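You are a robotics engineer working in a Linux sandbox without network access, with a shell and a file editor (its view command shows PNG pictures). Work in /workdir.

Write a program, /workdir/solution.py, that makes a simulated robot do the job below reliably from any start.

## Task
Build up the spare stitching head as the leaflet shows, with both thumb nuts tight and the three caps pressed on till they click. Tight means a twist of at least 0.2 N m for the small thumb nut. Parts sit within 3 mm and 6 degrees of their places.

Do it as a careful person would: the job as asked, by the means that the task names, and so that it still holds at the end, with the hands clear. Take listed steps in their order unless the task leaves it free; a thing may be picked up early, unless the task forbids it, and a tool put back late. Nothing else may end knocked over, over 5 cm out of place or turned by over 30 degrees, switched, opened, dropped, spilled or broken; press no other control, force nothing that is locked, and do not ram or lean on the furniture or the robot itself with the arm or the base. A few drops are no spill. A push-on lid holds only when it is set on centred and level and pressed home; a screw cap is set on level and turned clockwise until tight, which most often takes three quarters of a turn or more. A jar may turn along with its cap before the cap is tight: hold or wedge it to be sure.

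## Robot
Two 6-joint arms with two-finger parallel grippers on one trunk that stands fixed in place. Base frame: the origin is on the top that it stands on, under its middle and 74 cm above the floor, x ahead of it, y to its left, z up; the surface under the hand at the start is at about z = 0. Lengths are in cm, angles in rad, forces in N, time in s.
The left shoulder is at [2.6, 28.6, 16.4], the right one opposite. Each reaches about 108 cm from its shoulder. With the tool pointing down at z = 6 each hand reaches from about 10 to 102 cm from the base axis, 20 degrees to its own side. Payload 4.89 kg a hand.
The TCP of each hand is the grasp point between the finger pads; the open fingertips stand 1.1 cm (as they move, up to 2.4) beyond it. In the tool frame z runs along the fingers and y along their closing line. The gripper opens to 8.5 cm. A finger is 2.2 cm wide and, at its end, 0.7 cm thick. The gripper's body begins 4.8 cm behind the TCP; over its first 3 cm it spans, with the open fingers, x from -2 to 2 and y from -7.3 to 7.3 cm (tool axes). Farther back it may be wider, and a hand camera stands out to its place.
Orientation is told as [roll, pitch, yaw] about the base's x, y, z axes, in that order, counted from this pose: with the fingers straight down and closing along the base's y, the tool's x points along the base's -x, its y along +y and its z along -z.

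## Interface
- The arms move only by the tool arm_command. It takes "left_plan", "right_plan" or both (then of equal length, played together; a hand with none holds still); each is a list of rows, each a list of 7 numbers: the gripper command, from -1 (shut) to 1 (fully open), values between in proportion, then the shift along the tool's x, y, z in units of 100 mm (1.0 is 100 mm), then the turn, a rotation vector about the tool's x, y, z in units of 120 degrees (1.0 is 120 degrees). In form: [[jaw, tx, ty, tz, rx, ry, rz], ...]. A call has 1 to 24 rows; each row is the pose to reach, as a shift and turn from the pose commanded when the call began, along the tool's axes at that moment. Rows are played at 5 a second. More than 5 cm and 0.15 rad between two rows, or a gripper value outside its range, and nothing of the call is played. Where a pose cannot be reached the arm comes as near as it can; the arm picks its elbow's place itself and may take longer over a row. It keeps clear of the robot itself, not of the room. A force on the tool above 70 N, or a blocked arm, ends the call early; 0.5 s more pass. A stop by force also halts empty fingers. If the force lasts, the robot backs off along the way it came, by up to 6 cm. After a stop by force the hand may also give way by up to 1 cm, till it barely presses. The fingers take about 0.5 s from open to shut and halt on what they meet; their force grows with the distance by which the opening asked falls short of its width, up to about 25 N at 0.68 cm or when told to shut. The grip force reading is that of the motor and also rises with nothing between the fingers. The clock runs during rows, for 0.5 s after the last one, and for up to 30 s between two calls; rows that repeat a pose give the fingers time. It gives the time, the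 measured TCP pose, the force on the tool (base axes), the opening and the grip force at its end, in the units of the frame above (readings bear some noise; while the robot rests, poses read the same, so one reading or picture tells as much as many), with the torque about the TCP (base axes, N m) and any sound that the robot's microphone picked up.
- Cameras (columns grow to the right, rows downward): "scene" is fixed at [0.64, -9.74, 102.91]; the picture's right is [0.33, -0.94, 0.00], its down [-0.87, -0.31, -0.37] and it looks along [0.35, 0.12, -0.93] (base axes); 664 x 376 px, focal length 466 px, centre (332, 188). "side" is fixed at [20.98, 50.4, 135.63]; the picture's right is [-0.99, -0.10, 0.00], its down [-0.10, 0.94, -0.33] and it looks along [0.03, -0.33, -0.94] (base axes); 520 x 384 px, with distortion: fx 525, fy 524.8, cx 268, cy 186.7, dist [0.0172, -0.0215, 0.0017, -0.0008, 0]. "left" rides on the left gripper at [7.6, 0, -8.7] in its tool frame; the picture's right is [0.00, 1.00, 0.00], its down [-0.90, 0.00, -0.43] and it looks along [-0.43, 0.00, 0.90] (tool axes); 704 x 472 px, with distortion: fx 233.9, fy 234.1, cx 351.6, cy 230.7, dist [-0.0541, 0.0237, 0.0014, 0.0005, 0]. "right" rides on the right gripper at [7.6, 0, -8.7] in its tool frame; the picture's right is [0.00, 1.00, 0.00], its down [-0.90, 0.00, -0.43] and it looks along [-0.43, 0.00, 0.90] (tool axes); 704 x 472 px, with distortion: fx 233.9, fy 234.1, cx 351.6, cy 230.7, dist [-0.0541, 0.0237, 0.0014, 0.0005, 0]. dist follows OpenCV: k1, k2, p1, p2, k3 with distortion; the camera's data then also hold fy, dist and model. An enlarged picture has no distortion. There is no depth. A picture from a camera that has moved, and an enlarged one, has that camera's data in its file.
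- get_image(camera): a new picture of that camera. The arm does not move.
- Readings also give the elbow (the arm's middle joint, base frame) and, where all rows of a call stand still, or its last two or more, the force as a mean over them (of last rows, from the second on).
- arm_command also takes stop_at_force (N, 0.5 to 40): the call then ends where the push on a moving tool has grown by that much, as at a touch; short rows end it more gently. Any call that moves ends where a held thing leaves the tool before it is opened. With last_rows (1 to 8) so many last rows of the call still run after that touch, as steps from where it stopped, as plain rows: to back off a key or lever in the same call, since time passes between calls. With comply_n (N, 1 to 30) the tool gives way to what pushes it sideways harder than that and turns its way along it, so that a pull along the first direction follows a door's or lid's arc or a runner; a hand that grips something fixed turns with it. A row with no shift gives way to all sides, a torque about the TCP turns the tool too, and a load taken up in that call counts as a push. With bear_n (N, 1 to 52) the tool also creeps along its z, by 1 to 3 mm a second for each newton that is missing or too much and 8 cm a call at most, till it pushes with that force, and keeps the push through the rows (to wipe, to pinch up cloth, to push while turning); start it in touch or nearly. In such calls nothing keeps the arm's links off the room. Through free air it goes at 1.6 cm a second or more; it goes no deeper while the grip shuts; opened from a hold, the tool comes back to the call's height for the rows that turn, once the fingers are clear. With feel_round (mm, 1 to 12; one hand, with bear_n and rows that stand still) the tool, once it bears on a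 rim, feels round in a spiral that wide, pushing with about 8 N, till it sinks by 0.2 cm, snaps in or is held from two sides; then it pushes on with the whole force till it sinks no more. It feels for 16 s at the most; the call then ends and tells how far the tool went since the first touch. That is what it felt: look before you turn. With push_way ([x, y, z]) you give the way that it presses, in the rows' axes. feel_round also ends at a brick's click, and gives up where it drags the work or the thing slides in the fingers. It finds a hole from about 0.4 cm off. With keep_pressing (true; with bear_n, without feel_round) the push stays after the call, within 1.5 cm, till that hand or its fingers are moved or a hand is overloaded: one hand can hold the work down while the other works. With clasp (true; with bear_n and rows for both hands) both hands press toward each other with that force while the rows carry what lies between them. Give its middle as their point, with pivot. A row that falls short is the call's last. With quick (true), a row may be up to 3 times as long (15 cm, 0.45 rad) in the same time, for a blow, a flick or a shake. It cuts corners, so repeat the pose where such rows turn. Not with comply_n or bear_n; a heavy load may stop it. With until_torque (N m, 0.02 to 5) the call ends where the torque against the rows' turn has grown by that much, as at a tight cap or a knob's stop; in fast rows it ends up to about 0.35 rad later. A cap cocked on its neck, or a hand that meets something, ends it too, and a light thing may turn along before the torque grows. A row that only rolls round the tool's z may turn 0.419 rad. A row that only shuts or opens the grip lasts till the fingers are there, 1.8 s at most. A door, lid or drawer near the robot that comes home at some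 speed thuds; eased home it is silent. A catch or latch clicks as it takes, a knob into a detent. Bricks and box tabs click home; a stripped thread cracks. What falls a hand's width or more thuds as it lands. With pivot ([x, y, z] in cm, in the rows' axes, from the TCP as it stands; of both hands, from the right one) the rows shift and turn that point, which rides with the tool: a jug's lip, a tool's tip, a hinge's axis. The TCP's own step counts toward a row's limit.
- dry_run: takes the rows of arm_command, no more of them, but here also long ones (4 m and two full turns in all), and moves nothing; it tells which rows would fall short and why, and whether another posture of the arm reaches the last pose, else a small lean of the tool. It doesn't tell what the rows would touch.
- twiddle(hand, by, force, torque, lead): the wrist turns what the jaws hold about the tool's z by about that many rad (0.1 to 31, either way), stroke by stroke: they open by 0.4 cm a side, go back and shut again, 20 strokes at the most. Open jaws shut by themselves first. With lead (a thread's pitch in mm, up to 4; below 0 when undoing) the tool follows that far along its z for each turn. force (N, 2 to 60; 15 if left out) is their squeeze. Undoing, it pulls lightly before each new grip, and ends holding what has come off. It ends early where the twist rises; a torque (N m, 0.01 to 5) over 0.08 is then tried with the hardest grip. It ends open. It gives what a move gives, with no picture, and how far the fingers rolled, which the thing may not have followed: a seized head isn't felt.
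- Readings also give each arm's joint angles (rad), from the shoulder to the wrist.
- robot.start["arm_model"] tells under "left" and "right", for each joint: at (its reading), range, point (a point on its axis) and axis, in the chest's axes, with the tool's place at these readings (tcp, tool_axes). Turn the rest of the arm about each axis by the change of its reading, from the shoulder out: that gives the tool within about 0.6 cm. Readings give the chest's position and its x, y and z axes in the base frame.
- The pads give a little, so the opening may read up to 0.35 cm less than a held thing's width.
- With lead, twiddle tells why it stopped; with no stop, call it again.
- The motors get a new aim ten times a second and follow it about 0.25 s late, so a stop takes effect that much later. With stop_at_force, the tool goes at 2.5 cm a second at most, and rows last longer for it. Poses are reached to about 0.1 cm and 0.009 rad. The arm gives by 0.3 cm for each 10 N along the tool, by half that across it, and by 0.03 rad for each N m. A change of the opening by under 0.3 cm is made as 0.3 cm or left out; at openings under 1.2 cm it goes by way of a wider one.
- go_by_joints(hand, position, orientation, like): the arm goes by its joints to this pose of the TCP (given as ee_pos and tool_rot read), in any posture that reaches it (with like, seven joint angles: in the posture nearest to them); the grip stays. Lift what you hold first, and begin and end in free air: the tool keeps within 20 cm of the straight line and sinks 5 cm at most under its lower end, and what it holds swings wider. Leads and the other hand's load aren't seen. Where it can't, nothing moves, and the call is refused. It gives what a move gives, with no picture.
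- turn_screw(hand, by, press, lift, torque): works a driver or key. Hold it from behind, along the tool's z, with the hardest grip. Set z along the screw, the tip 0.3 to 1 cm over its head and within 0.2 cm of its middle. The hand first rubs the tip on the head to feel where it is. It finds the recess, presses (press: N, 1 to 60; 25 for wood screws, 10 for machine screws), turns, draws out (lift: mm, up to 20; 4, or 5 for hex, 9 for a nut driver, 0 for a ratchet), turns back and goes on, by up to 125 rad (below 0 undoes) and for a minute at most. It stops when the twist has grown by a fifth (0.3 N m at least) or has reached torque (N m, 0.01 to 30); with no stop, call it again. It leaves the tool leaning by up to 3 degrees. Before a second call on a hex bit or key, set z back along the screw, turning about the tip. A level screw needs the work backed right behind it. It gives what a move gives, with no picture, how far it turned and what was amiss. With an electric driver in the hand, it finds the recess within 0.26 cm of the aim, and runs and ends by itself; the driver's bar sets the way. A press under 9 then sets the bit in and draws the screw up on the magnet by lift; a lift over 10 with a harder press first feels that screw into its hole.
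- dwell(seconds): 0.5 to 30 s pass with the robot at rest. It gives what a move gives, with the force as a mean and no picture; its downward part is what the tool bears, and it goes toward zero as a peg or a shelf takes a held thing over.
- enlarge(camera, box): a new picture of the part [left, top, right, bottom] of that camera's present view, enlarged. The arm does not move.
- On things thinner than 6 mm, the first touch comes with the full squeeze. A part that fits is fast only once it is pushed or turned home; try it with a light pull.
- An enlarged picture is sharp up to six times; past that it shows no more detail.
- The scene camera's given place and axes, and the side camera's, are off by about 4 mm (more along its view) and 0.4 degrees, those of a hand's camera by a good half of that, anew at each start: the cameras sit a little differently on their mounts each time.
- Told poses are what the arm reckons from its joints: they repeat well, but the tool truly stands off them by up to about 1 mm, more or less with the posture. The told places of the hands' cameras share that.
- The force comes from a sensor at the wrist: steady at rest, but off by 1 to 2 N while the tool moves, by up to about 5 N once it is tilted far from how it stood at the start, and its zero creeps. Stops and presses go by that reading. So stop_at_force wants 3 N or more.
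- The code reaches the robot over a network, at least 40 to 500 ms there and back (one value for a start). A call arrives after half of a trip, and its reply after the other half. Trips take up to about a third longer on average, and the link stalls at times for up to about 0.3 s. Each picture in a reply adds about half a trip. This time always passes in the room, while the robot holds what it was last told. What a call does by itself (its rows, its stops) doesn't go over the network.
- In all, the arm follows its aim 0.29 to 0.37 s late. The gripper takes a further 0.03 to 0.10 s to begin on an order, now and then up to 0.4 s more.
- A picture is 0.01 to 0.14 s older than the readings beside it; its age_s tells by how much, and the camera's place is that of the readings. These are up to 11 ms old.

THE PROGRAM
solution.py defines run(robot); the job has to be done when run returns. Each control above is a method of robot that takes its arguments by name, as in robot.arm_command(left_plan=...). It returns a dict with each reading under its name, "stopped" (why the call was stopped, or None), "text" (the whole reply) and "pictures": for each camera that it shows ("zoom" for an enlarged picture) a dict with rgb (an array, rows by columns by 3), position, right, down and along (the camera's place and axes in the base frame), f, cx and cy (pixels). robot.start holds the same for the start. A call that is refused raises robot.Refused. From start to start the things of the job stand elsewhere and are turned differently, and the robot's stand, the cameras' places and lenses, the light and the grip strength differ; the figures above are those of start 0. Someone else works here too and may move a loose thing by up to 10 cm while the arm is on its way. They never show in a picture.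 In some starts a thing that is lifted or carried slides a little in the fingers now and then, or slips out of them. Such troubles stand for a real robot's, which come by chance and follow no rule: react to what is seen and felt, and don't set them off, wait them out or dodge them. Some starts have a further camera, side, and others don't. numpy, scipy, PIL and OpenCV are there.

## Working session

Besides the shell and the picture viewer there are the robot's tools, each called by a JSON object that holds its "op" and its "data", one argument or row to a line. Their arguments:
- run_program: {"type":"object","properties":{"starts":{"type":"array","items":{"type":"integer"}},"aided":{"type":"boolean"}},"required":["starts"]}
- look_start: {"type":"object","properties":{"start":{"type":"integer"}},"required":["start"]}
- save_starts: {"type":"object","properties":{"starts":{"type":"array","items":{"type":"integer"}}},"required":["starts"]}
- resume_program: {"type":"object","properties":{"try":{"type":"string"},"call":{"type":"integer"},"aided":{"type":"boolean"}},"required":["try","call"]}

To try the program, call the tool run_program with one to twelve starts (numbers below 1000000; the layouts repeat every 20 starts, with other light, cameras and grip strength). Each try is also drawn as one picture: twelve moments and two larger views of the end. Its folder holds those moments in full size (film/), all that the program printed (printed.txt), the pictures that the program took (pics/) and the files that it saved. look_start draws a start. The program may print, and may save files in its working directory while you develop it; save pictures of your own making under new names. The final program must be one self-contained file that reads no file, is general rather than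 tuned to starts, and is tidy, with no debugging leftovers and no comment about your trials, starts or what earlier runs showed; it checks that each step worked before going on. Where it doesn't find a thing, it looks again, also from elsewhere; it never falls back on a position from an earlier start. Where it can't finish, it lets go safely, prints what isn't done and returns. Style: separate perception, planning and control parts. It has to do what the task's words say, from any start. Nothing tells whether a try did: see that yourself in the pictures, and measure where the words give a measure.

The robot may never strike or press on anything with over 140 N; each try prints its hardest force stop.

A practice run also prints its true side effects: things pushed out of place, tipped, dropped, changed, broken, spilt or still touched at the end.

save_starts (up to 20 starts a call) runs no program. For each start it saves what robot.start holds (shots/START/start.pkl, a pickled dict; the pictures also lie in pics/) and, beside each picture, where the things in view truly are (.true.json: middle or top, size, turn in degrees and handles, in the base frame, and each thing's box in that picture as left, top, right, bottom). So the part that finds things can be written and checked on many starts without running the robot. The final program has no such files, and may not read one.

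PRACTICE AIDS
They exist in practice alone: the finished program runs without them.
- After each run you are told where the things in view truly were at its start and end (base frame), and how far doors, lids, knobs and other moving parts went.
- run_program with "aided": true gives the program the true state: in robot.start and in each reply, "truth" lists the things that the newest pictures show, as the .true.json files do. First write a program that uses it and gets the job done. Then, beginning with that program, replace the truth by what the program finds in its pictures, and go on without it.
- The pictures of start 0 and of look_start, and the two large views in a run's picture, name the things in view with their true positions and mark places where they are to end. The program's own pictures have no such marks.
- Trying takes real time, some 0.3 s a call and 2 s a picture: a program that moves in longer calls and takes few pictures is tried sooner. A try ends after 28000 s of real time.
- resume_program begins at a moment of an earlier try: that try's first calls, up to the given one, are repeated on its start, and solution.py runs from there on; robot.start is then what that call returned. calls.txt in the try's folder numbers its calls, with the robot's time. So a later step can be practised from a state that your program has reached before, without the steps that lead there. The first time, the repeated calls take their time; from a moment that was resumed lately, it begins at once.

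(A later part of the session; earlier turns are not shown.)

{"op": "run_program", "data": {
  "starts": [520,521,522,523,524,525,526,527,528,529],
  "aided": false
}}

```text
start 520: the program ran to its end; ended at 1573 s after 788 calls; force stops 0; side effects: none; picture: runs/039_start520/film.png
truly, at the start (base frame, cm): stitching head body middle [27.1, 8.0, 5.0], turned -90.0 degrees; black bender bar middle [44.9, 39.7, 1.9], turned 35.0 degrees; blue driver bar middle [34.6, 35.7, 2.7], turned -109.0 degrees; yellow crank arm middle [45.9, 12.2, 2.6], turned 175.0 degrees; bronze drive link middle [22.1, 35.0, 2.3], turned -90.0 degrees; steel feed roller middle [42.5, -6.0, 1.9], turned 149.0 degrees; steel feed roller middle [48.8, -22.5, 1.6], turned 61.0 degrees; white wire roller middle [47.1, 4.8, 1.8], turned -89.0 degrees; white wire roller middle [49.9, -26.2, 0.8], turned -88.0 degrees; white wire roller middle [26.7, -24.2, 1.8], turned -164.0 degrees; green face plate middle [28.6, 35.0, 2.3], turned -90.0 degrees; wire swivel middle [46.3, 17.3, 2.4], turned -154.0 degrees; red crank cap middle [36.1, -2.7, 1.8], turned -164.0 degrees; black roller cap middle [15.1, -26.5, 0.6], turned 105.0 degrees; small thumb nut middle [42.0, -29.3, 1.9], turned -180.0 degrees; black roller cap middle [20.7, -10.4, 1.8], turned -167.0 degrees
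truly, at the end (base frame, cm): stitching head body middle [27.1, 8.0, 5.0], turned -90.0 degrees; black bender bar middle [27.1, 17.0, 4.9], turned -90.0 degrees; blue driver bar middle [27.0, 16.9, 6.1], turned -90.0 degrees; yellow crank arm middle [27.8, 7.3, 6.6], turned -90.0 degrees; bronze drive link middle [27.9, 10.1, 6.8], turned -71.0 degrees; steel feed roller middle [28.8, 2.0, 5.5], turned 149.0 degrees; steel feed roller middle [25.3, 2.0, 5.5], turned 38.0 degrees; white wire roller middle [28.0, -2.2, 5.1], turned -178.0 degrees; white wire roller middle [28.0, -6.2, 5.1], turned -85.0 degrees; white wire roller middle [26.2, -4.2, 5.1], turned -148.0 degrees; green face plate middle [27.0, 18.9, 6.9], turned 180.0 degrees; wire swivel middle [27.0, 18.9, 7.7], turned -154.0 degrees; red crank cap middle [28.8, 7.3, 7.9], turned -164.0 degrees; black roller cap middle [25.4, 2.0, 6.9], turned 60.0 degrees; small thumb nut middle [23.1, 19.0, 8.0], turned -137.0 degrees; black roller cap middle [28.9, 2.0, 6.9], turned -152.0 degrees
the bender bar is in its place
the crank arm is in its place
the driver bar is in its place
the drive link is in its place
the wire roller is in its place
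the wire roller is in its place
the wire roller is in its place
the feed roller is in its place
the feed roller is in its place
the roller cap is in its place
the roller cap is in its place
the crank cap is in its place
the face plate is in its place
the thumb nut is in its place
the thumb nut is in its place
the wire swivel is in its place
the wire roller is in its place
the wire roller is in its place
the wire roller is in its place
the stitching head is built up

start 521: the program ran to its end; ended at 1494 s after 773 calls; force stops 0; side effects: none; picture: runs/039_start521/film.png
truly, at the start (base frame, cm): stitching head body middle [32.1, 13.0, 5.0], turned -90.0 degrees; black bender bar middle [51.1, 43.0, 1.9], turned 177.0 degrees; blue driver bar middle [39.9, 46.4, 2.7], turned 78.0 degrees; yellow crank arm middle [41.6, 10.3, 2.6], turned 1.0 degrees; bronze drive link middle [27.1, 40.0, 2.3], turned -90.0 degrees; steel feed roller middle [48.7, -5.0, 1.9], turned 69.0 degrees; steel feed roller middle [37.7, -19.3, 1.9], turned -87.0 degrees; white wire roller middle [48.8, 2.4, 1.8], turned -25.0 degrees; white wire roller middle [48.8, -9.6, 1.8], turned -1.0 degrees; white wire roller middle [52.5, -13.7, 1.8], turned -129.0 degrees; green face plate middle [33.6, 40.0, 2.3], turned -90.0 degrees; wire swivel middle [50.3, 32.7, 2.4], turned 120.0 degrees; red crank cap middle [40.1, -4.8, 1.8], turned 147.0 degrees; black roller cap middle [13.5, 8.5, 0.6], turned -158.0 degrees; small thumb nut middle [33.7, -6.3, 1.9], turned 39.0 degrees; black roller cap middle [17.2, 9.0, 0.6], turned 129.0 degrees
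truly, at the end (base frame, cm): stitching head body middle [32.1, 13.0, 5.0], turned -90.0 degrees; black bender bar middle [32.1, 22.0, 4.9], turned 90.0 degrees; blue driver bar middle [32.0, 22.0, 6.1], turned -90.0 degrees; yellow crank arm middle [32.8, 12.3, 6.6], turned -90.0 degrees; bronze drive link middle [32.9, 15.1, 6.8], turned -72.0 degrees; steel feed roller middle [33.8, 6.9, 5.5], turned 85.0 degrees; steel feed roller middle [30.4, 7.0, 5.5], turned -88.0 degrees; white wire roller middle [31.2, 0.8, 5.1], turned 35.0 degrees; white wire roller middle [33.0, 2.8, 5.1], turned 13.0 degrees; white wire roller middle [33.0, -1.2, 5.1], turned -174.0 degrees; green face plate middle [32.1, 24.0, 6.9], turned 180.0 degrees; wire swivel middle [32.2, 24.0, 7.7], turned 105.0 degrees; red crank cap middle [33.8, 12.3, 7.9], turned 162.0 degrees; black roller cap middle [33.9, 7.0, 6.9], turned -173.0 degrees; small thumb nut middle [36.1, 24.0, 8.0], turned 60.0 degrees; black roller cap middle [30.4, 7.0, 6.9], turned -86.0 degrees
the bender bar is in its place
the crank arm is in its place
the driver bar is in its place
the drive link is in its place
the wire roller is in its place
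the wire roller is in its place
the wire roller is in its place
the feed roller is in its place
the feed roller is in its place
the roller cap is in its place
the right hand has no clear way there
the roller cap is in its place
the crank cap is in its place
the face plate is in its place
the thumb nut is in its place
the thumb nut is in its place
the wire swivel is in its place
the wire roller is in its place
the wire roller is in its place
the wire roller is in its place
the stitching head is built up

start 522: the program ran to its end; ended at 1454 s after 728 calls; force stops 0; side effects: none; picture: runs/039_start522/film.png
truly, at the start (base frame, cm): stitching head body middle [32.1, 13.0, 5.0], turned -90.0 degrees; black bender bar middle [52.4, 45.3, 1.9], turned 35.0 degrees; blue driver bar middle [46.8, 36.0, 2.7], turned -159.0 degrees; yellow crank arm middle [47.1, 23.6, 2.6], turned -80.0 degrees; bronze drive link middle [27.1, 40.0, 2.3], turned -90.0 degrees; steel feed roller middle [41.6, -1.7, 1.9], turned -48.0 degrees; steel feed roller middle [34.3, -17.4, 1.9], turned -39.0 degrees; white wire roller middle [46.3, 18.6, 1.8], turned 101.0 degrees; white wire roller middle [51.2, -14.1, 1.8], turned -53.0 degrees; white wire roller middle [47.2, -14.6, 1.8], turned 13.0 degrees; green face plate middle [33.6, 40.0, 2.3], turned -90.0 degrees; wire swivel middle [42.6, 5.0, 2.4], turned 107.0 degrees; red crank cap middle [42.2, 27.2, 1.8], turned 19.0 degrees; black roller cap middle [16.3, -0.3, 0.6], turned 138.0 degrees; small thumb nut middle [52.8, -19.4, 1.9], turned 45.0 degrees; black roller cap middle [21.9, -17.2, 1.8], turned 28.0 degrees
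truly, at the end (base frame, cm): stitching head body middle [32.1, 13.0, 5.0], turned -90.0 degrees; black bender bar middle [32.1, 22.0, 4.9], turned -90.0 degrees; blue driver bar middle [32.1, 22.1, 6.1], turned -90.0 degrees; yellow crank arm middle [32.8, 12.3, 6.6], turned -90.0 degrees; bronze drive link middle [33.0, 15.1, 6.8], turned -73.0 degrees; steel feed roller middle [33.8, 7.0, 5.5], turned -32.0 degrees; steel feed roller middle [30.4, 7.0, 5.5], turned -69.0 degrees; white wire roller middle [33.0, 2.8, 5.1], turned 101.0 degrees; white wire roller middle [33.0, -1.2, 5.1], turned -98.0 degrees; white wire roller middle [31.2, 0.8, 5.1], turned 87.0 degrees; green face plate middle [32.0, 24.0, 6.9], turned -180.0 degrees; wire swivel middle [32.1, 24.0, 7.7], turned 122.0 degrees; red crank cap middle [33.8, 12.3, 7.9], turned -11.0 degrees; black roller cap middle [33.8, 7.0, 6.9], turned 123.0 degrees; small thumb nut middle [28.1, 24.0, 8.0], turned 52.0 degrees; black roller cap middle [30.3, 7.0, 6.9], turned 57.0 degrees
the bender bar is in its place
the crank arm is in its place
the left hand did not get there: stopped in row 6 (left hand): the held thing left the tool; the commanded pose is now the measured one
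the driver bar is in its place
the drive link is in its place
the wire roller is in its place
the wire roller is in its place
the wire roller is in its place
the feed roller is in its place
the feed roller is in its place
the roller cap is in its place
the roller cap is in its place
the crank cap is in its place
the face plate is in its place
the thumb nut is in its place
the thumb nut is in its place
the wire swivel is in its place
the wire roller is in its place
the wire roller is in its place
the wire roller is in its place
the stitching head is built up

start 523: the program ran to its end; ended at 1515 s after 735 calls; force stops 0; side effects: none; picture: runs/039_start523/film.png
truly, at the start (base frame, cm): stitching head body middle [32.1, 13.0, 5.0], turned -90.0 degrees; black bender bar middle [52.3, 46.1, 1.9], turned 44.0 degrees; blue driver bar middle [40.6, 40.0, 2.7], turned -90.0 degrees; yellow crank arm middle [42.0, 5.6, 2.6], turned -61.0 degrees; bronze drive link middle [27.1, 40.0, 2.3], turned -90.0 degrees; steel feed roller middle [44.3, -4.8, 1.9], turned -70.0 degrees; steel feed roller middle [52.8, -20.1, 1.9], turned -68.0 degrees; white wire roller middle [45.2, 10.7, 1.8], turned 93.0 degrees; white wire roller middle [46.4, -12.0, 1.8], turned -164.0 degrees; white wire roller middle [41.5, -28.4, 1.8], turned 85.0 degrees; green face plate middle [33.6, 40.0, 2.3], turned -90.0 degrees; wire swivel middle [49.2, 28.4, 2.4], turned -135.0 degrees; red crank cap middle [50.8, 11.1, 1.8], turned 40.0 degrees; black roller cap middle [18.4, 26.0, 0.6], turned 3.0 degrees; small thumb nut middle [37.0, -24.2, 1.9], turned 103.0 degrees; black roller cap middle [22.4, -2.2, 1.8], turned 86.0 degrees
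truly, at the end (base frame, cm): stitching head body middle [32.1, 13.0, 5.0], turned -90.0 degrees; black bender bar middle [32.1, 22.0, 4.9], turned -90.0 degrees; blue driver bar middle [32.1, 22.0, 6.1], turned -90.0 degrees; yellow crank arm middle [32.8, 12.3, 6.6], turned -90.0 degrees; bronze drive link middle [33.0, 15.1, 6.8], turned -73.0 degrees; steel feed roller middle [33.8, 7.0, 5.5], turned -56.0 degrees; steel feed roller middle [30.4, 7.0, 5.5], turned -67.0 degrees; white wire roller middle [31.2, 0.8, 5.1], turned 124.0 degrees; white wire roller middle [33.0, 2.8, 5.1], turned -133.0 degrees; white wire roller middle [33.0, -1.2, 5.1], turned -170.0 degrees; green face plate middle [32.1, 24.0, 6.9], turned -180.0 degrees; wire swivel middle [32.1, 24.0, 7.7], turned -150.0 degrees; red crank cap middle [33.8, 12.3, 7.9], turned 40.0 degrees; black roller cap middle [30.4, 7.0, 6.9], turned -42.0 degrees; small thumb nut middle [28.1, 24.0, 8.0], turned 138.0 degrees; black roller cap middle [33.9, 7.0, 6.9], turned 87.0 degrees
the fingers met something on the way to the bender bar
the bender bar is in its place
the crank arm is in its place
the driver bar is in its place
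the drive link is in its place
the wire roller is in its place
the wire roller is in its place
the wire roller is in its place
the feed roller is in its place
the feed roller is in its place
the roller cap is in its place
the roller cap is in its place
the crank cap is in its place
the face plate is in its place
the thumb nut is in its place
the thumb nut is in its place
the wire swivel is in its place
the wire roller is in its place
the wire roller is in its place
the wire roller is in its place
the stitching head is built up

start 524: the program ran to its end; ended at 1354 s after 739 calls; force stops 0; side effects: none; picture: runs/039_start524/film.png
truly, at the start (base frame, cm): stitching head body middle [26.6, 9.3, 5.0], turned 92.0 degrees; black bender bar middle [44.6, 30.5, 1.9], turned 94.0 degrees; blue driver bar middle [30.7, 44.9, 2.7], turned 165.0 degrees; yellow crank arm middle [36.0, 8.8, 2.6], turned -92.0 degrees; bronze drive link middle [22.1, 35.0, 2.3], turned -90.0 degrees; steel feed roller middle [38.0, -8.6, 1.9], turned 113.0 degrees; steel feed roller middle [44.9, -27.1, 1.9], turned 31.0 degrees; white wire roller middle [35.4, -3.3, 1.8], turned 126.0 degrees; white wire roller middle [39.6, -31.7, 1.8], turned -173.0 degrees; white wire roller middle [27.3, -11.4, 1.8], turned -92.0 degrees; green face plate middle [28.6, 35.0, 2.3], turned -90.0 degrees; wire swivel middle [35.6, 15.8, 2.4], turned 34.0 degrees; red crank cap middle [39.4, -2.8, 1.8], turned -176.0 degrees; black roller cap middle [17.5, -30.2, 1.8], turned -79.0 degrees; small thumb nut middle [47.9, -18.6, 1.9], turned -119.0 degrees; black roller cap middle [22.8, -9.9, 1.8], turned -93.0 degrees
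truly, at the end (base frame, cm): stitching head body middle [26.7, 9.3, 5.0], turned 92.0 degrees; black bender bar middle [26.9, 0.3, 4.9], turned 92.0 degrees; blue driver bar middle [26.9, 0.3, 6.1], turned 92.0 degrees; yellow crank arm middle [25.9, 10.0, 6.6], turned 91.0 degrees; bronze drive link middle [25.9, 7.2, 6.8], turned -72.0 degrees; steel feed roller middle [24.7, 15.3, 5.5], turned 129.0 degrees; steel feed roller middle [28.2, 15.4, 5.5], turned 48.0 degrees; white wire roller middle [27.2, 21.5, 5.1], turned -158.0 degrees; white wire roller middle [25.3, 23.5, 5.1], turned -65.0 degrees; white wire roller middle [25.4, 19.4, 5.1], turned -61.0 degrees; green face plate middle [27.0, -1.7, 6.9], turned -178.0 degrees; wire swivel middle [27.0, -1.7, 7.7], turned 36.0 degrees; red crank cap middle [25.0, 10.0, 7.9], turned -154.0 degrees; black roller cap middle [28.2, 15.4, 6.9], turned -32.0 degrees; small thumb nut middle [31.0, -1.5, 8.0], turned -107.0 degrees; black roller cap middle [24.7, 15.3, 6.9], turned -76.0 degrees
the bender bar is in its place
the crank arm is in its place
the driver bar is in its place
the drive link is in its place
the wire roller is in its place
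the wire roller is in its place
the wire roller is in its place
the feed roller is in its place
the feed roller is in its place
the roller cap is in its place
the roller cap is in its place
the fingers did not get the crank cap up
the crank cap is in its place
the face plate is in its place
the thumb nut is in its place
the thumb nut is in its place
the wire swivel is in its place
the wire roller is in its place
the wire roller is in its place
the wire roller is in its place
the stitching head is built up

start 525: the program ran to its end; ended at 4567 s after 1939 calls; force stops 0; side effects: none; picture: runs/039_start525/film.png
truly, at the start (base frame, cm): stitching head body middle [31.9, 11.1, 5.0], turned -90.0 degrees; black bender bar middle [46.9, 42.0, 1.9], turned -74.0 degrees; blue driver bar middle [40.4, 38.2, 2.7], turned -90.0 degrees; yellow crank arm middle [40.8, -0.7, 2.6], turned 140.0 degrees; bronze drive link middle [26.9, 38.1, 2.3], turned -90.0 degrees; steel feed roller middle [48.4, -4.5, 1.9], turned -56.0 degrees; steel feed roller middle [49.6, -21.4, 1.9], turned 96.0 degrees; white wire roller middle [51.5, 1.3, 1.8], turned -43.0 degrees; white wire roller middle [40.4, -13.2, 1.8], turned -104.0 degrees; white wire roller middle [32.9, -6.9, 1.8], turned 110.0 degrees; green face plate middle [33.4, 38.1, 2.3], turned -90.0 degrees; wire swivel middle [43.0, -5.7, 2.4], turned 142.0 degrees; red crank cap middle [51.5, 22.0, 1.8], turned -146.0 degrees; black roller cap middle [17.4, -8.0, 0.6], turned -60.0 degrees; small thumb nut middle [43.9, -28.3, 1.9], turned 157.0 degrees; black roller cap middle [27.1, -7.4, 1.8], turned -61.0 degrees
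truly, at the end (base frame, cm): stitching head body middle [31.9, 11.2, 5.0], turned -90.0 degrees; black bender bar middle [31.8, 20.2, 4.9], turned 90.0 degrees; blue driver bar middle [31.8, 20.4, 6.1], turned 90.0 degrees; yellow crank arm middle [32.7, 10.6, 6.7], turned -89.0 degrees; bronze drive link middle [34.2, 13.5, 6.4], turned -99.0 degrees; steel feed roller middle [33.7, 5.2, 5.5], turned -41.0 degrees; steel feed roller middle [30.1, 5.2, 5.5], turned 96.0 degrees; white wire roller middle [32.8, -3.0, 5.1], turned 32.0 degrees; white wire roller middle [32.8, 1.0, 5.1], turned -74.0 degrees; white wire roller middle [31.1, -1.0, 5.1], turned 125.0 degrees; green face plate middle [44.6, 3.1, 1.6], turned -148.0 degrees; wire swivel middle [43.0, -5.7, 2.4], turned 142.0 degrees; red crank cap middle [33.8, 10.7, 7.8], turned -177.0 degrees; black roller cap middle [30.1, 5.2, 6.9], turned -75.0 degrees; small thumb nut middle [43.8, -28.3, 1.9], turned 157.0 degrees; black roller cap middle [33.6, 5.2, 6.9], turned -61.0 degrees
the bender bar is in its place
the crank arm is in its place
the driver bar is in its place
the drive link is in its place
the wire roller is in its place
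the wire roller is in its place
the wire roller is in its place
the feed roller is in its place
the feed roller is in its place
the roller cap is in its place
the roller cap is in its place
the fingers did not get the crank cap up
the crank cap is in its place
the face plate does not go on
the face plate does not go on
the face plate does not go on
the face plate does not go on
the face plate does not go on
the face plate does not go on
the face plate does not go on
the face plate does not go on
the face plate does not go on
the face plate does not go on
the face plate does not go on
the face plate does not go on
the face plate does not go on
the face plate does not go on
the face plate does not go on
the face plate does not go on
not done: face plate, thumb nut, thumb nut, wire swivel

start 526: the program ran to its end; ended at 1481 s after 794 calls; force stops 0; side effects: none; picture: runs/039_start526/film.png
truly, at the start (base frame, cm): stitching head body middle [27.1, 13.0, 5.0], turned -90.0 degrees; black bender bar middle [34.2, 39.6, 1.9], turned -89.0 degrees; blue driver bar middle [46.6, 37.7, 2.7], turned -80.0 degrees; yellow crank arm middle [43.7, 18.0, 2.6], turned 29.0 degrees; bronze drive link middle [22.1, 40.0, 2.3], turned -90.0 degrees; steel feed roller middle [36.5, 5.2, 1.9], turned -143.0 degrees; steel feed roller middle [39.9, -27.3, 1.9], turned 26.0 degrees; white wire roller middle [39.4, 10.0, 1.8], turned -155.0 degrees; white wire roller middle [43.3, -17.5, 1.8], turned -90.0 degrees; white wire roller middle [43.8, -21.5, 1.8], turned -95.0 degrees; green face plate middle [28.6, 40.0, 2.3], turned -90.0 degrees; wire swivel middle [35.8, -0.4, 2.4], turned 30.0 degrees; red crank cap middle [45.8, -0.6, 1.8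], turned -135.0 degrees; black roller cap middle [19.4, -3.9, 1.8], turned 98.0 degrees; small thumb nut middle [27.5, -6.2, 1.9], turned 88.0 degrees; black roller cap middle [25.1, -14.1, 1.8], turned -173.0 degrees
truly, at the end (base frame, cm): stitching head body middle [27.1, 13.0, 5.0], turned -90.0 degrees; black bender bar middle [27.1, 22.0, 4.9], turned -90.0 degrees; blue driver bar middle [27.0, 22.1, 6.1], turned -90.0 degrees; yellow crank arm middle [27.8, 12.3, 6.6], turned -90.0 degrees; bronze drive link middle [27.9, 15.1, 6.8], turned -73.0 degrees; steel feed roller middle [28.9, 7.0, 5.5], turned -143.0 degrees; steel feed roller middle [25.3, 7.0, 5.5], turned 41.0 degrees; white wire roller middle [26.2, 0.9, 5.1], turned -109.0 degrees; white wire roller middle [28.1, 2.8, 5.1], turned -59.0 degrees; white wire roller middle [28.0, -1.2, 5.1], turned -4.0 degrees; green face plate middle [27.2, 24.0, 6.9], turned 180.0 degrees; wire swivel middle [27.2, 24.0, 7.7], turned 76.0 degrees; red crank cap middle [28.8, 12.3, 7.9], turned -135.0 degrees; black roller cap middle [28.9, 7.0, 7.0], turned 82.0 degrees; small thumb nut middle [31.1, 24.0, 8.0], turned 93.0 degrees; black roller cap middle [25.4, 7.0, 6.9], turned -158.0 degrees
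the bender bar is in its place
the fingers did not get the crank arm up
the crank arm is in its place
the driver bar is in its place
the drive link is in its place
the wire roller is in its place
the wire roller is in its place
the wire roller is in its place
the feed roller is in its place
the feed roller is in its place
the roller cap is in its place
the roller cap is in its place
the crank cap is in its place
the face plate is in its place
the thumb nut is in its place
the thumb nut is in its place
the wire swivel is in its place
the wire roller is in its place
the wire roller is in its place
the wire roller is in its place
the stitching head is built up

start 527: the program ran to its end; ended at 2439 s after 1173 calls; force stops 2, the hardest at 70 N; side effects: none; picture: runs/039_start527/film.png
truly, at the start (base frame, cm): stitching head body middle [32.1, 3.0, 5.0], turned -90.0 degrees; black bender bar middle [44.1, 26.8, 1.9], turned -4.0 degrees; blue driver bar middle [42.5, 36.9, 2.7], turned -84.0 degrees; yellow crank arm middle [43.2, -12.7, 2.6], turned 67.0 degrees; bronze drive link middle [27.1, 30.0, 2.3], turned -90.0 degrees; steel feed roller middle [49.0, -8.1, 1.9], turned -170.0 degrees; steel feed roller middle [34.5, -24.5, 1.9], turned 174.0 degrees; white wire roller middle [44.8, -2.7, 1.8], turned -37.0 degrees; white wire roller middle [40.4, -28.3, 1.8], turned 21.0 degrees; white wire roller middle [44.8, -33.5, 1.8], turned -172.0 degrees; green face plate middle [33.6, 30.0, 2.3], turned -90.0 degrees; wire swivel middle [44.4, 19.2, 2.4], turned -162.0 degrees; red crank cap middle [52.2, -18.5, 1.8], turned 170.0 degrees; black roller cap middle [5.1, -21.4, 0.6], turned 75.0 degrees; small thumb nut middle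 [44.1, -23.9, 1.9], turned 145.0 degrees; black roller cap middle [19.8, -20.2, 0.8], turned -90.0 degrees
truly, at the end (base frame, cm): stitching head body middle [37.2, -0.5, 5.0], turned -72.0 degrees; black bender bar middle [34.3, 8.0, 4.9], turned 108.0 degrees; blue driver bar middle [34.2, 8.2, 6.1], turned -72.0 degrees; yellow crank arm middle [38.1, -0.9, 6.6], turned -65.0 degrees; bronze drive link middle [37.2, 1.9, 6.8], turned -55.0 degrees; steel feed roller middle [40.7, -5.7, 5.5], turned -155.0 degrees; steel feed roller middle [37.4, -6.8, 5.5], turned -122.0 degrees; white wire roller middle [40.5, -12.8, 5.3], turned -20.0 degrees; white wire roller middle [41.2, -10.0, 5.1], turned 5.0 degrees; white wire roller middle [42.5, -13.7, 5.1], turned -130.0 degrees; green face plate middle [33.6, 9.8, 6.9], turned -162.0 degrees; wire swivel middle [33.7, 9.9, 7.7], turned -142.0 degrees; red crank cap middle [38.9, -0.5, 7.9], turned -166.0 degrees; black roller cap middle [37.4, -6.8, 6.9], turned 124.0 degrees; small thumb nut middle [37.5, 11.2, 8.0], turned -27.0 degrees; black roller cap middle [40.7, -5.7, 6.9], turned 15.0 degrees
the bender bar is in its place
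the crank arm is in its place
the left hand did not get there: stopped in row 5 (left hand): the held thing left the tool; the commanded pose is now the measured one
the driver bar is in its place
the drive link is in its place
the fingers did not get the wire roller up
the wire roller is in its place
the wire roller is in its place
the wire roller is in its place
the feed roller is in its place
the feed roller is in its place
the roller cap is in its place
the roller cap is in its place
the crank cap is in its place
the face plate is in its place
the left hand did not get there: stopped in row 6 (left hand): the held thing left the tool; the commanded pose is now the measured one
the thumb nut is in its place
the thumb nut is in its place
the wire swivel is in its place
the wire roller does not sit right yet
the fingers did not get the wire roller up
the fingers did not get the wire roller up
the fingers did not get the wire roller up
the fingers did not get the wire roller up
the fingers met something on the way to the wire roller
the fingers did not get the wire roller up
the fingers did not get the wire roller up
the fingers did not get the wire roller up
not done: wire roller

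start 528: the program ran to its end; ended at 1282 s after 696 calls; force stops 0; side effects: none; picture: runs/039_start528/film.png
truly, at the start (base frame, cm): stitching head body middle [32.1, 13.0, 5.0], turned -90.0 degrees; black bender bar middle [52.8, 40.1, 1.9], turned -166.0 degrees; blue driver bar middle [39.3, 38.7, 2.7], turned -109.0 degrees; yellow crank arm middle [45.7, 5.4, 2.6], turned 41.0 degrees; bronze drive link middle [27.1, 40.0, 2.3], turned -90.0 degrees; steel feed roller middle [49.8, -4.7, 1.9], turned -77.0 degrees; steel feed roller middle [46.9, -26.6, 1.9], turned -60.0 degrees; white wire roller middle [40.4, 16.6, 1.8], turned -159.0 degrees; white wire roller middle [53.0, -22.1, 1.8], turned -104.0 degrees; white wire roller middle [38.1, -22.4, 1.8], turned -24.0 degrees; green face plate middle [33.6, 40.0, 2.3], turned -90.0 degrees; wire swivel middle [44.2, 10.4, 2.4], turned -136.0 degrees; red crank cap middle [45.8, 26.5, 1.8], turned -158.0 degrees; black roller cap middle [15.6, 17.4, 0.6], turned -42.0 degrees; small thumb nut middle [34.3, -16.2, 1.9], turned 80.0 degrees; black roller cap middle [23.9, 7.8, 1.8], turned 134.0 degrees
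truly, at the end (base frame, cm): stitching head body middle [32.1, 13.0, 5.0], turned -90.0 degrees; black bender bar middle [32.0, 22.0, 4.9], turned 90.0 degrees; blue driver bar middle [32.0, 22.0, 6.1], turned -90.0 degrees; yellow crank arm middle [32.8, 12.3, 6.6], turned -90.0 degrees; bronze drive link middle [32.9, 15.1, 6.8], turned -73.0 degrees; steel feed roller middle [33.9, 7.0, 5.5], turned -62.0 degrees; steel feed roller middle [30.3, 7.0, 5.5], turned -45.0 degrees; white wire roller middle [31.2, 0.8, 5.1], turned -84.0 degrees; white wire roller middle [33.0, -1.2, 5.1], turned -149.0 degrees; white wire roller middle [33.0, 2.8, 5.1], turned 6.0 degrees; green face plate middle [32.1, 24.0, 6.9], turned -180.0 degrees; wire swivel middle [32.1, 24.0, 7.7], turned -121.0 degrees; red crank cap middle [33.7, 12.3, 7.9], turned -159.0 degrees; black roller cap middle [30.3, 7.0, 6.9], turned -72.0 degrees; small thumb nut middle [36.1, 24.0, 8.0], turned 93.0 degrees; black roller cap middle [33.8, 7.0, 6.9], turned 164.0 degrees
the bender bar is in its place
the crank arm is in its place
the driver bar is in its place
the drive link is in its place
the wire roller is in its place
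the wire roller is in its place
the wire roller is in its place
the feed roller is in its place
the feed roller is in its place
the roller cap is in its place
the roller cap is in its place
the crank cap is in its place
the face plate is in its place
the thumb nut is in its place
the thumb nut is in its place
the wire swivel is in its place
the wire roller is in its place
the wire roller is in its place
the wire roller is in its place
the stitching head is built up

start 529: the program ran to its end; ended at 1382 s after 702 calls; force stops 0; side effects: none; picture: runs/039_start529/film.png
truly, at the start (base frame, cm): stitching head body middle [32.1, 3.0, 5.0], turned -90.0 degrees; black bender bar middle [54.1, 32.2, 1.6], turned 69.0 degrees; blue driver bar middle [41.4, 39.8, 2.7], turned -68.0 degrees; yellow crank arm middle [41.2, -4.2, 2.6], turned -76.0 degrees; bronze drive link middle [27.1, 30.0, 2.3], turned -90.0 degrees; steel feed roller middle [45.3, -14.0, 1.9], turned -108.0 degrees; steel feed roller middle [51.0, -35.4, 1.9], turned 52.0 degrees; white wire roller middle [50.7, -10.9, 1.8], turned 11.0 degrees; white wire roller middle [42.6, -30.4, 1.8], turned 154.0 degrees; white wire roller middle [31.5, -34.2, 1.8], turned -36.0 degrees; green face plate middle [33.6, 30.0, 2.3], turned -90.0 degrees; wire swivel middle [50.5, 16.3, 2.4], turned -150.0 degrees; red crank cap middle [51.1, -14.1, 1.8], turned -115.0 degrees; black roller cap middle [22.1, -5.6, 1.8], turned 121.0 degrees; small thumb nut middle [33.7, -19.4, 1.9], turned 134.0 degrees; black roller cap middle [4.8, -10.8, 0.6], turned -77.0 degrees
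truly, at the end (base frame, cm): stitching head body middle [32.1, 3.0, 5.0], turned -90.0 degrees; black bender bar middle [32.0, 12.0, 4.9], turned 90.0 degrees; blue driver bar middle [32.0, 12.0, 6.1], turned -90.0 degrees; yellow crank arm middle [32.8, 2.3, 6.6], turned -90.0 degrees; bronze drive link middle [32.9, 5.1, 6.8], turned -72.0 degrees; steel feed roller middle [33.9, -3.0, 5.5], turned -108.0 degrees; steel feed roller middle [30.4, -3.0, 5.5], turned 82.0 degrees; white wire roller middle [31.2, -9.2, 5.1], turned 42.0 degrees; white wire roller middle [33.0, -7.2, 5.1], turned -176.0 degrees; white wire roller middle [33.0, -11.1, 5.1], turned -21.0 degrees; green face plate middle [32.1, 14.0, 6.9], turned 180.0 degrees; wire swivel middle [32.0, 14.1, 7.7], turned -150.0 degrees; red crank cap middle [33.8, 2.3, 7.9], turned -86.0 degrees; black roller cap middle [33.8, -3.0, 6.9], turned 121.0 degrees; small thumb nut middle [36.1, 14.0, 8.0], turned 153.0 degrees; black roller cap middle [30.3, -3.0, 6.9], turned -167.0 degrees
the bender bar is in its place
the crank arm is in its place
the driver bar is in its place
the drive link is in its place
the wire roller is in its place
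the wire roller is in its place
the wire roller is in its place
the feed roller is in its place
the feed roller is in its place
the roller cap is in its place
the roller cap is in its place
the crank cap is in its place
the face plate is in its place
the thumb nut is in its place
the thumb nut is in its place
the wire swivel is in its place
the wire roller is in its place
the wire roller is in its place
the wire roller is in its place
the stitching head is built up
```

```bash
cd /workdir; ls runs/039_start525 runs/039_start525/pics | head -30; ls runs/039_start525/pics | wc -l; sed -n 1,6p runs/039_start525/calls.txt | cut -c1-220; cat runs/039_start525/printed.txt | head -5
```

```text
runs/039_start525:
calls.txt
film
film.png
pics
printed.txt
solution.py

runs/039_start525/pics:
000_left.json
000_left.png
000_right.json
000_right.png
000_scene.json
000_scene.png
000_side.json
000_side.png
007_zoom.json
007_zoom.png
011_zoom.json
011_zoom.png
014_zoom.json
014_zoom.png
022_zoom.json
022_zoom.png
026_zoom.json
026_zoom.png
029_zoom.json
029_zoom.png
033_zoom.json
730
1 2.3 s arm_command
2 4.3 s arm_command
3 8.8 s arm_command
4 9.2 s dry_run
5 11.5 s arm_command
6 11.9 s enlarge
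the bender bar is in its place
the crank arm is in its place
the driver bar is in its place
the drive link is in its place
the wire roller is in its place
```

View /workdir/runs/039_start525/film.png

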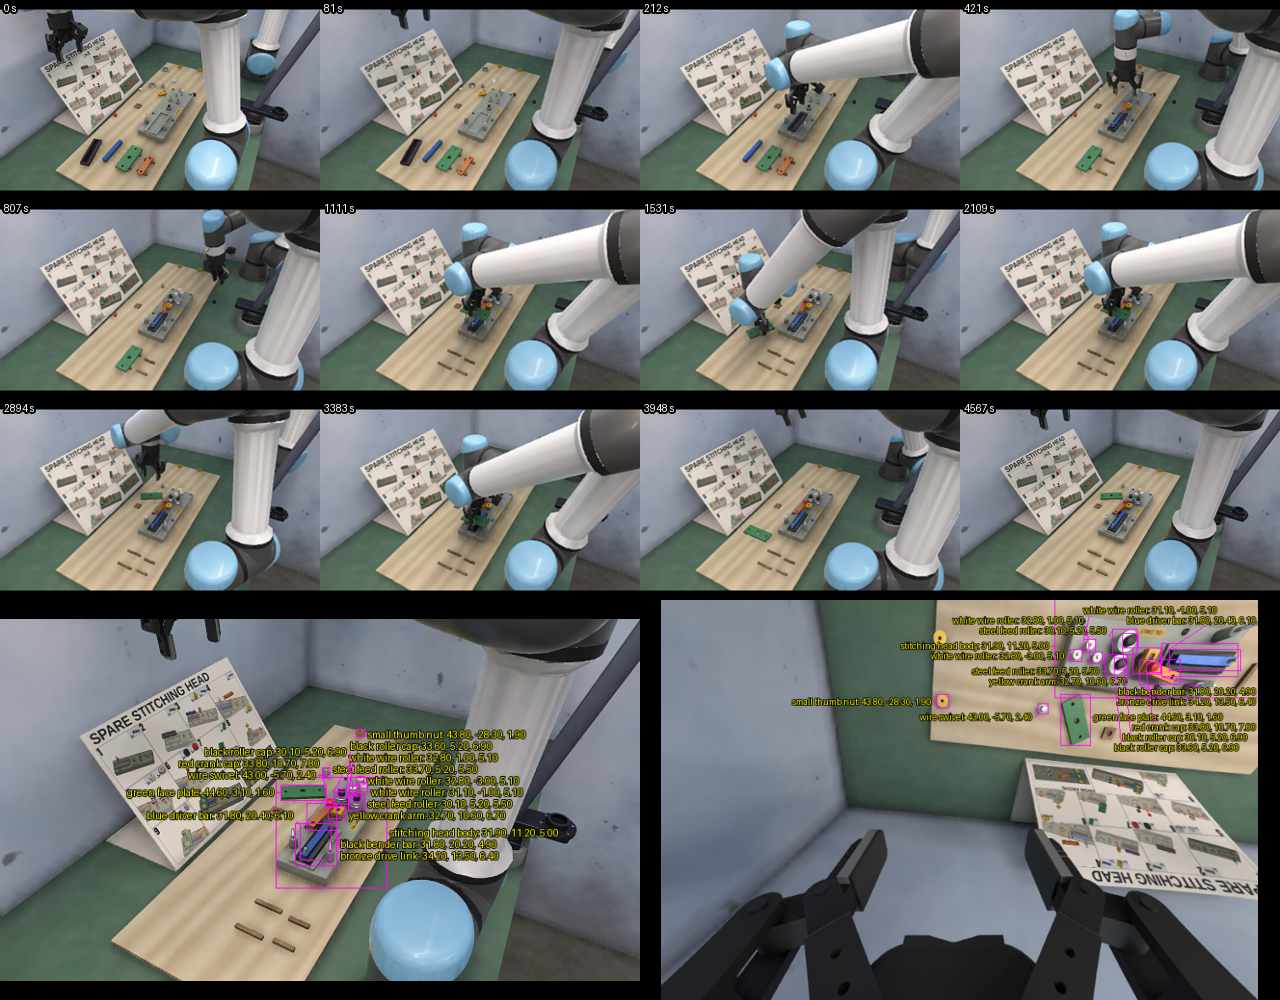

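```bash
cd /workdir; cat src/d_fit.py
```

```text
# ======================================================================================
# Perception: fitting models to the edges in pictures
# ======================================================================================

VIVID = np.float32(2.5 * np.eye(3) - 0.5)  # makes a change of hue count for more than one of shade or shine


class View:
    """A picture without distortion, with its camera's place and the gripper that stands in it."""

    def __init__(self, picture, mount, tool, gap):
        self.matrix = np.array([[picture["f"], 0, picture["cx"]], [0, picture.get("fy", picture["f"]), picture["cy"]],
                                [0, 0, 1]])
        self.rgb = np.ascontiguousarray(picture["rgb"])
        if "dist" in picture:
            self.rgb = cv2.undistort(self.rgb, self.matrix, np.array(picture["dist"], float))
        left, _, right = np.linalg.svd(np.column_stack([picture["right"], picture["down"], picture["along"]]))
        self.told = pose(picture["position"], left @ right)
        self.camera = self.told @ mount
        self.tool, self.gripper = tool, gripper_shape(gap)
        self.smoothed = {}

    @property
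    def eye(self):
        return self.camera[:3, 3]

    def in_tool_frame(self):
        view = copy.copy(self)
        view.camera, view.tool = inverse(self.tool) @ self.camera, np.eye(4)
        return view

    def project(self, points):
        rays = (np.asarray(points, float) - self.eye) @ self.camera[:3, :3] @ self.matrix.T
        return rays[..., :2] / np.maximum(rays[..., 2:], 1e-3)

    def contains(self, pixels, margin=0):
        return ((pixels >= margin) & (pixels <= np.array(self.rgb.shape[1::-1]) - 1 - margin)).all(-1)

    def scale(self, point):
        """Pixels to the cm at this point."""
        return self.matrix[0, 0] / max((point - self.eye) @ self.camera[:3, 2], 1.0)

    def sample(self, pixels, blur):
        if blur not in self.smoothed:
            self.smoothed[blur] = cv2.GaussianBlur(self.rgb.astype(np.float32), (0, 0), blur)
        flat = pixels.reshape(len(pixels), -1, 2).astype(np.float32)
        values = cv2.remap(self.smoothed[blur], flat, None, cv2.INTER_LINEAR, borderMode=cv2.BORDER_REPLICATE)
        return values.reshape(*pixels.shape[:-1], 3)

    def edge_field(self, blur):
        if ("edges", blur) not in self.smoothed:
            self.smoothed["edges", blur] = edge_field(self.rgb, blur)
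        return self.smoothed["edges", blur]

    def hidden(self, points, others=(), grow=0.04):
        """Which of the points lie behind the gripper or one of the other things."""
        hidden = np.zeros(len(points), bool)
        for shape, frame in [(self.gripper, self.tool), *others]:
            back = inverse(frame)
            hidden |= shape.hides(apply(back, points), apply(back, self.eye), grow)
        return hidden

    def outline(self, shape, frame, others=(), spacing=0.12):
        """The model's edge points in sight: in the base frame, as pixels, with their normals and weights."""
        eye = apply(inverse(frame), self.eye)
        points, tangents, weights = shape.edges(eye, spacing)
        keep = (weights > 0) & ~shape.hides(points, eye)
        points, tangents, weights = apply(frame, points[keep]), tangents[keep] @ frame[:3, :3].T, weights[keep]
        pixels = self.project(points)
        keep = self.contains(pixels, 4)
        keep[keep] = ~self.hidden(points[keep], others)
        points, pixels = points[keep], pixels[keep]
        along = (self.project(points + 0.01 * tangents[keep]) - pixels) / 0.01
        length = np.linalg.norm(along, axis=1)
        weights = weights[keep] * np.minimum(1.0, length / self.scale(frame[:3, 3]))
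        return points, pixels, unit(along[:, ::-1] * [-1, 1]), weights

    def contrast(self, pixels, normals, reach, stride=1.0):
        """How sharply the colour changes across each edge, at offsets from -reach to reach strides."""
        offsets = np.arange(-reach - 1, reach + 2) * stride
        across = pixels[:, None] + offsets[:, None] * normals[:, None]
        along = (normals[:, ::-1] * [-1.5, 1.5] * stride)[:, None]
        profile = sum(self.sample(across + k * along, max(0.9, 0.7 * stride)) for k in (-1, 0, 1)) / 3
        profile = np.log(profile + 40) @ VIVID
        return np.linalg.norm(profile[:, 2:] - profile[:, :-2], axis=2)

    def nearest_edges(self, pixels, normals, radius):
        """The offset along each normal to the likeliest edge within the radius, and how clear that edge is."""
        stride = max(1, int(radius / 8))
        reach = math.ceil(radius / stride) + 1
        contrast = self.contrast(pixels, normals, reach, stride)
        before, here, after = contrast[:, :-2], contrast[:, 1:-1], contrast[:, 2:]
        offsets = np.arange(1 - reach, reach)
        merit = np.sqrt(here) * (here >= before) * (here > after) * np.exp(-(offsets / reach) ** 2)
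        rows, best = np.arange(len(pixels)), merit.argmax(1)
        a, b, c = before[rows, best], here[rows, best], after[rows, best]
        fraction = np.clip(0.5 * (a - c) / np.minimum(a - 2 * b + c, -1e-6), -0.5, 0.5)
        return (offsets[best] + fraction) * stride, clarity(b) * (merit.max(1) > 0)

    def leverage(self, points, normals):
        """How many pixels each edge moves along its normal for a cm of the point, in base axes."""
        local = (points - self.eye) @ self.camera[:3, :3]
        depth = local[:, 2:]
        slope = np.hstack([normals, -(normals * local[:, :2]).sum(1, keepdims=True) / depth])
        return (slope * self.matrix[0, 0] / depth) @ self.camera[:3, :3].T


def clarity(contrast):
    return contrast ** 2 / (contrast ** 2 + 0.05 ** 2)


def edge_field(rgb, blur):
    """For each pixel a complex number: its angle is twice the direction of the edge there, its size how clear it is."""
    smooth = cv2.GaussianBlur(np.log(rgb.astype(np.float32) + 30) @ VIVID, (0, 0), blur)
    slope = (cv2.Sobel(smooth, -1, 1, 0) + 1j * cv2.Sobel(smooth, -1, 0, 1)) * np.float32(blur / 8)
    energy = (np.abs(slope) ** 2).sum(2)
    return (slope ** 2).sum(2) / (energy + 0.5 * cv2.GaussianBlur(energy, (0, 0), 2.5 * blur) + 0.03 ** 2)


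def edge_pattern(normals, weights):
    """What the edge field is multiplied by to give the share of these edges that it bears out."""
    return (normals[:, 0] - 1j * normals[:, 1]) ** 2 * weights / max(weights.sum(), 1e-6)


def scan(shape, frame, views, shifts, others=(), grain=0.06):
    """The one of the shifts that lays the shape best on the edges in the views; gives that pose and its merit."""
    merit = np.zeros(len(shifts))
    for view in views:
        points, pixels, normals, weights = view.outline(shape, frame, others, spacing=0.25)
        if len(points):
            middle = points.mean(0)
            edges = view.edge_field(max(1, round(grain * view.scale(middle))))
            moves, pattern = view.project(middle + shifts) - view.project(middle), edge_pattern(normals, weights)
            for batch in np.array_split(np.arange(len(shifts)), 1 + len(shifts) // 400):
                moved = np.clip((pixels + moves[batch, None]).round().astype(int), 0, np.array(edges.shape[::-1]) - 1)
                merit[batch] += (edges[moved[..., 1], moved[..., 0]] @ pattern).real / len(views)
    return shifted(frame, shifts[merit.argmax()]), merit.max()


def lattice(x, y, z, step):
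    """Shifts of up to x, y and z either way."""
    ranges = [np.arange(-round(reach / step), round(reach / step) + 1) * step for reach in (x, y, z)]
    return np.stack(np.meshgrid(*ranges), -1).reshape(-1, 3)


def robust_step(slopes, offsets, weights, stiffness, drift, tolerance):
    """Least squares with a prior, in which offsets far beyond the tolerance lose their say."""
    step = np.zeros(slopes.shape[1])
    for width in (2.0, 1.4, 1.0, 1.0):
        trust = weights / (1 + ((offsets - slopes @ step) / (width * tolerance)) ** 2) ** 2
        step = np.linalg.solve(slopes.T @ (slopes * trust[:, None]) + np.diag(stiffness),
                               slopes.T @ (trust * offsets) - stiffness * drift)
    return step


def fit(shape, frame, views, spread, radii=(0.3, 0.2, 0.1, 0.05, 0.03), others=(), spacing=0.12):
    """The pose near frame at which the shape's edges lie on those in the views.

    spread tells how far it may stray (three shifts and three turns, base axes); radii are in cm.
    """
    start, stiffness = frame, 1 / np.square(spread)
    for radius in radii:
        slopes, offsets, weights, tolerances = [], [], [], []
        for view in views:
            points, pixels, normals, weight = view.outline(shape, frame, others, spacing)
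            if len(points) < 6:
                continue
            reach = max(2.5, radius * view.scale(frame[:3, 3]))
            offset, clear = view.nearest_edges(pixels, normals, reach)
            lever = view.leverage(points, normals)
            slopes.append(np.hstack([lever, np.cross(points - frame[:3, 3], lever)]))
            offsets.append(offset)
            weights.append(weight * clear * 0.2)
            tolerances.append(np.full(len(points), reach / 2.5))
        if not slopes:
            break
        drift = np.concatenate([frame[:3, 3] - start[:3, 3], turn_of(frame[:3, :3] @ start[:3, :3].T)])
        frame = nudged(frame, robust_step(np.vstack(slopes), np.concatenate(offsets), np.concatenate(weights),
                                          stiffness, drift, np.concatenate(tolerances)))
    return frame


def support(shape, frame, views, others=(), spacing=0.12):
    """The share of the shape's edges that the views bear out, that share for the least borne out direction of edge,
    and the length of edge in sight."""
    directions = np.exp(1j * np.arange(8) * np.pi / 8)
    found = least = total = 0.0
    for view in views:
        _, pixels, normals, weights = view.outline(shape, frame, others, spacing)
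        if len(pixels):
            slack = max(1.5, 0.035 * view.scale(frame[:3, 3]))
            offsets, clear = view.nearest_edges(pixels, normals, 2 * slack)
            borne = clear * np.exp(-(offsets / slack) ** 4)
            facing = weights * (np.column_stack([directions.real, directions.imag]) @ normals.T) ** 4
            least += weights.sum() * ((facing @ borne + 0.5) / (facing.sum(1) + 1.0)).min()
            found += weights @ borne
            total += weights.sum()
    return found / max(total, 1e-6), least / max(total, 1e-6), total * spacing


def calibrate(views, body, others):
    """Fit the camera's place on its hand together with the body's pose, from views at several turns of the wrist.

    Gives how well the worst view agrees, the body's pose and the camera's offset from its told place.
    """
    for view in views:
        view.camera = view.told
    shifts = [scan(BODY, body, [view], lattice(2.4, 2.4, 0, 0.1), others, 0.1)[0][:2, 3] - body[:2, 3]
              for view in views]
    causes = np.vstack([np.hstack([np.eye(2), -view.tool[:2, :2]]) for view in views])
    rough = np.linalg.lstsq(causes, np.concatenate(shifts), rcond=None)[0]
    body, mount = shifted(body, [*rough[:2], 0]), pose(views[0].told[:3, :3].T @ views[0].tool[:3, :2] @ rough[2:])
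    stiffness = 1 / np.square([2, 2, 0.01, 0.001, 0.001, 0.2, 0.3, 0.3, 0.3, 0.006, 0.006, 0.006])
    for radius in (0.4, 0.3, 0.2, 0.15, 0.1, 0.07, 0.05, 0.04):
        slopes, offsets, weights = [], [], []
        for view in views:
            view.camera = view.told @ mount
            points, pixels, normals, weight = view.outline(BODY, body, others, 0.2)
            reach = max(2.5, radius * view.scale(body[:3, 3]))
            offset, clear = view.nearest_edges(pixels, normals, reach)
            lever, axes = view.leverage(points, normals), view.told[:3, :3]
            slopes.append(np.hstack([lever, np.cross(points - body[:3, 3], lever), -lever @ axes,
                                     -np.cross(points - view.eye, lever) @ axes]))
            offsets.append(offset)
            weights.append(weight * clear * 0.2)
        drift = np.concatenate([np.zeros(6), mount[:3, 3], turn_of(mount[:3, :3])])
        step = robust_step(np.vstack(slopes), np.concatenate(offsets), np.concatenate(weights), stiffness, drift,
                           reach / 2.5)
        body, mount = nudged(body, step[:6]), nudged(mount, step[6:])
    for view in views:
        view.camera = view.told @ mount
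    return min(support(BODY, body, [view], others)[0] for view in views), body, mount
```

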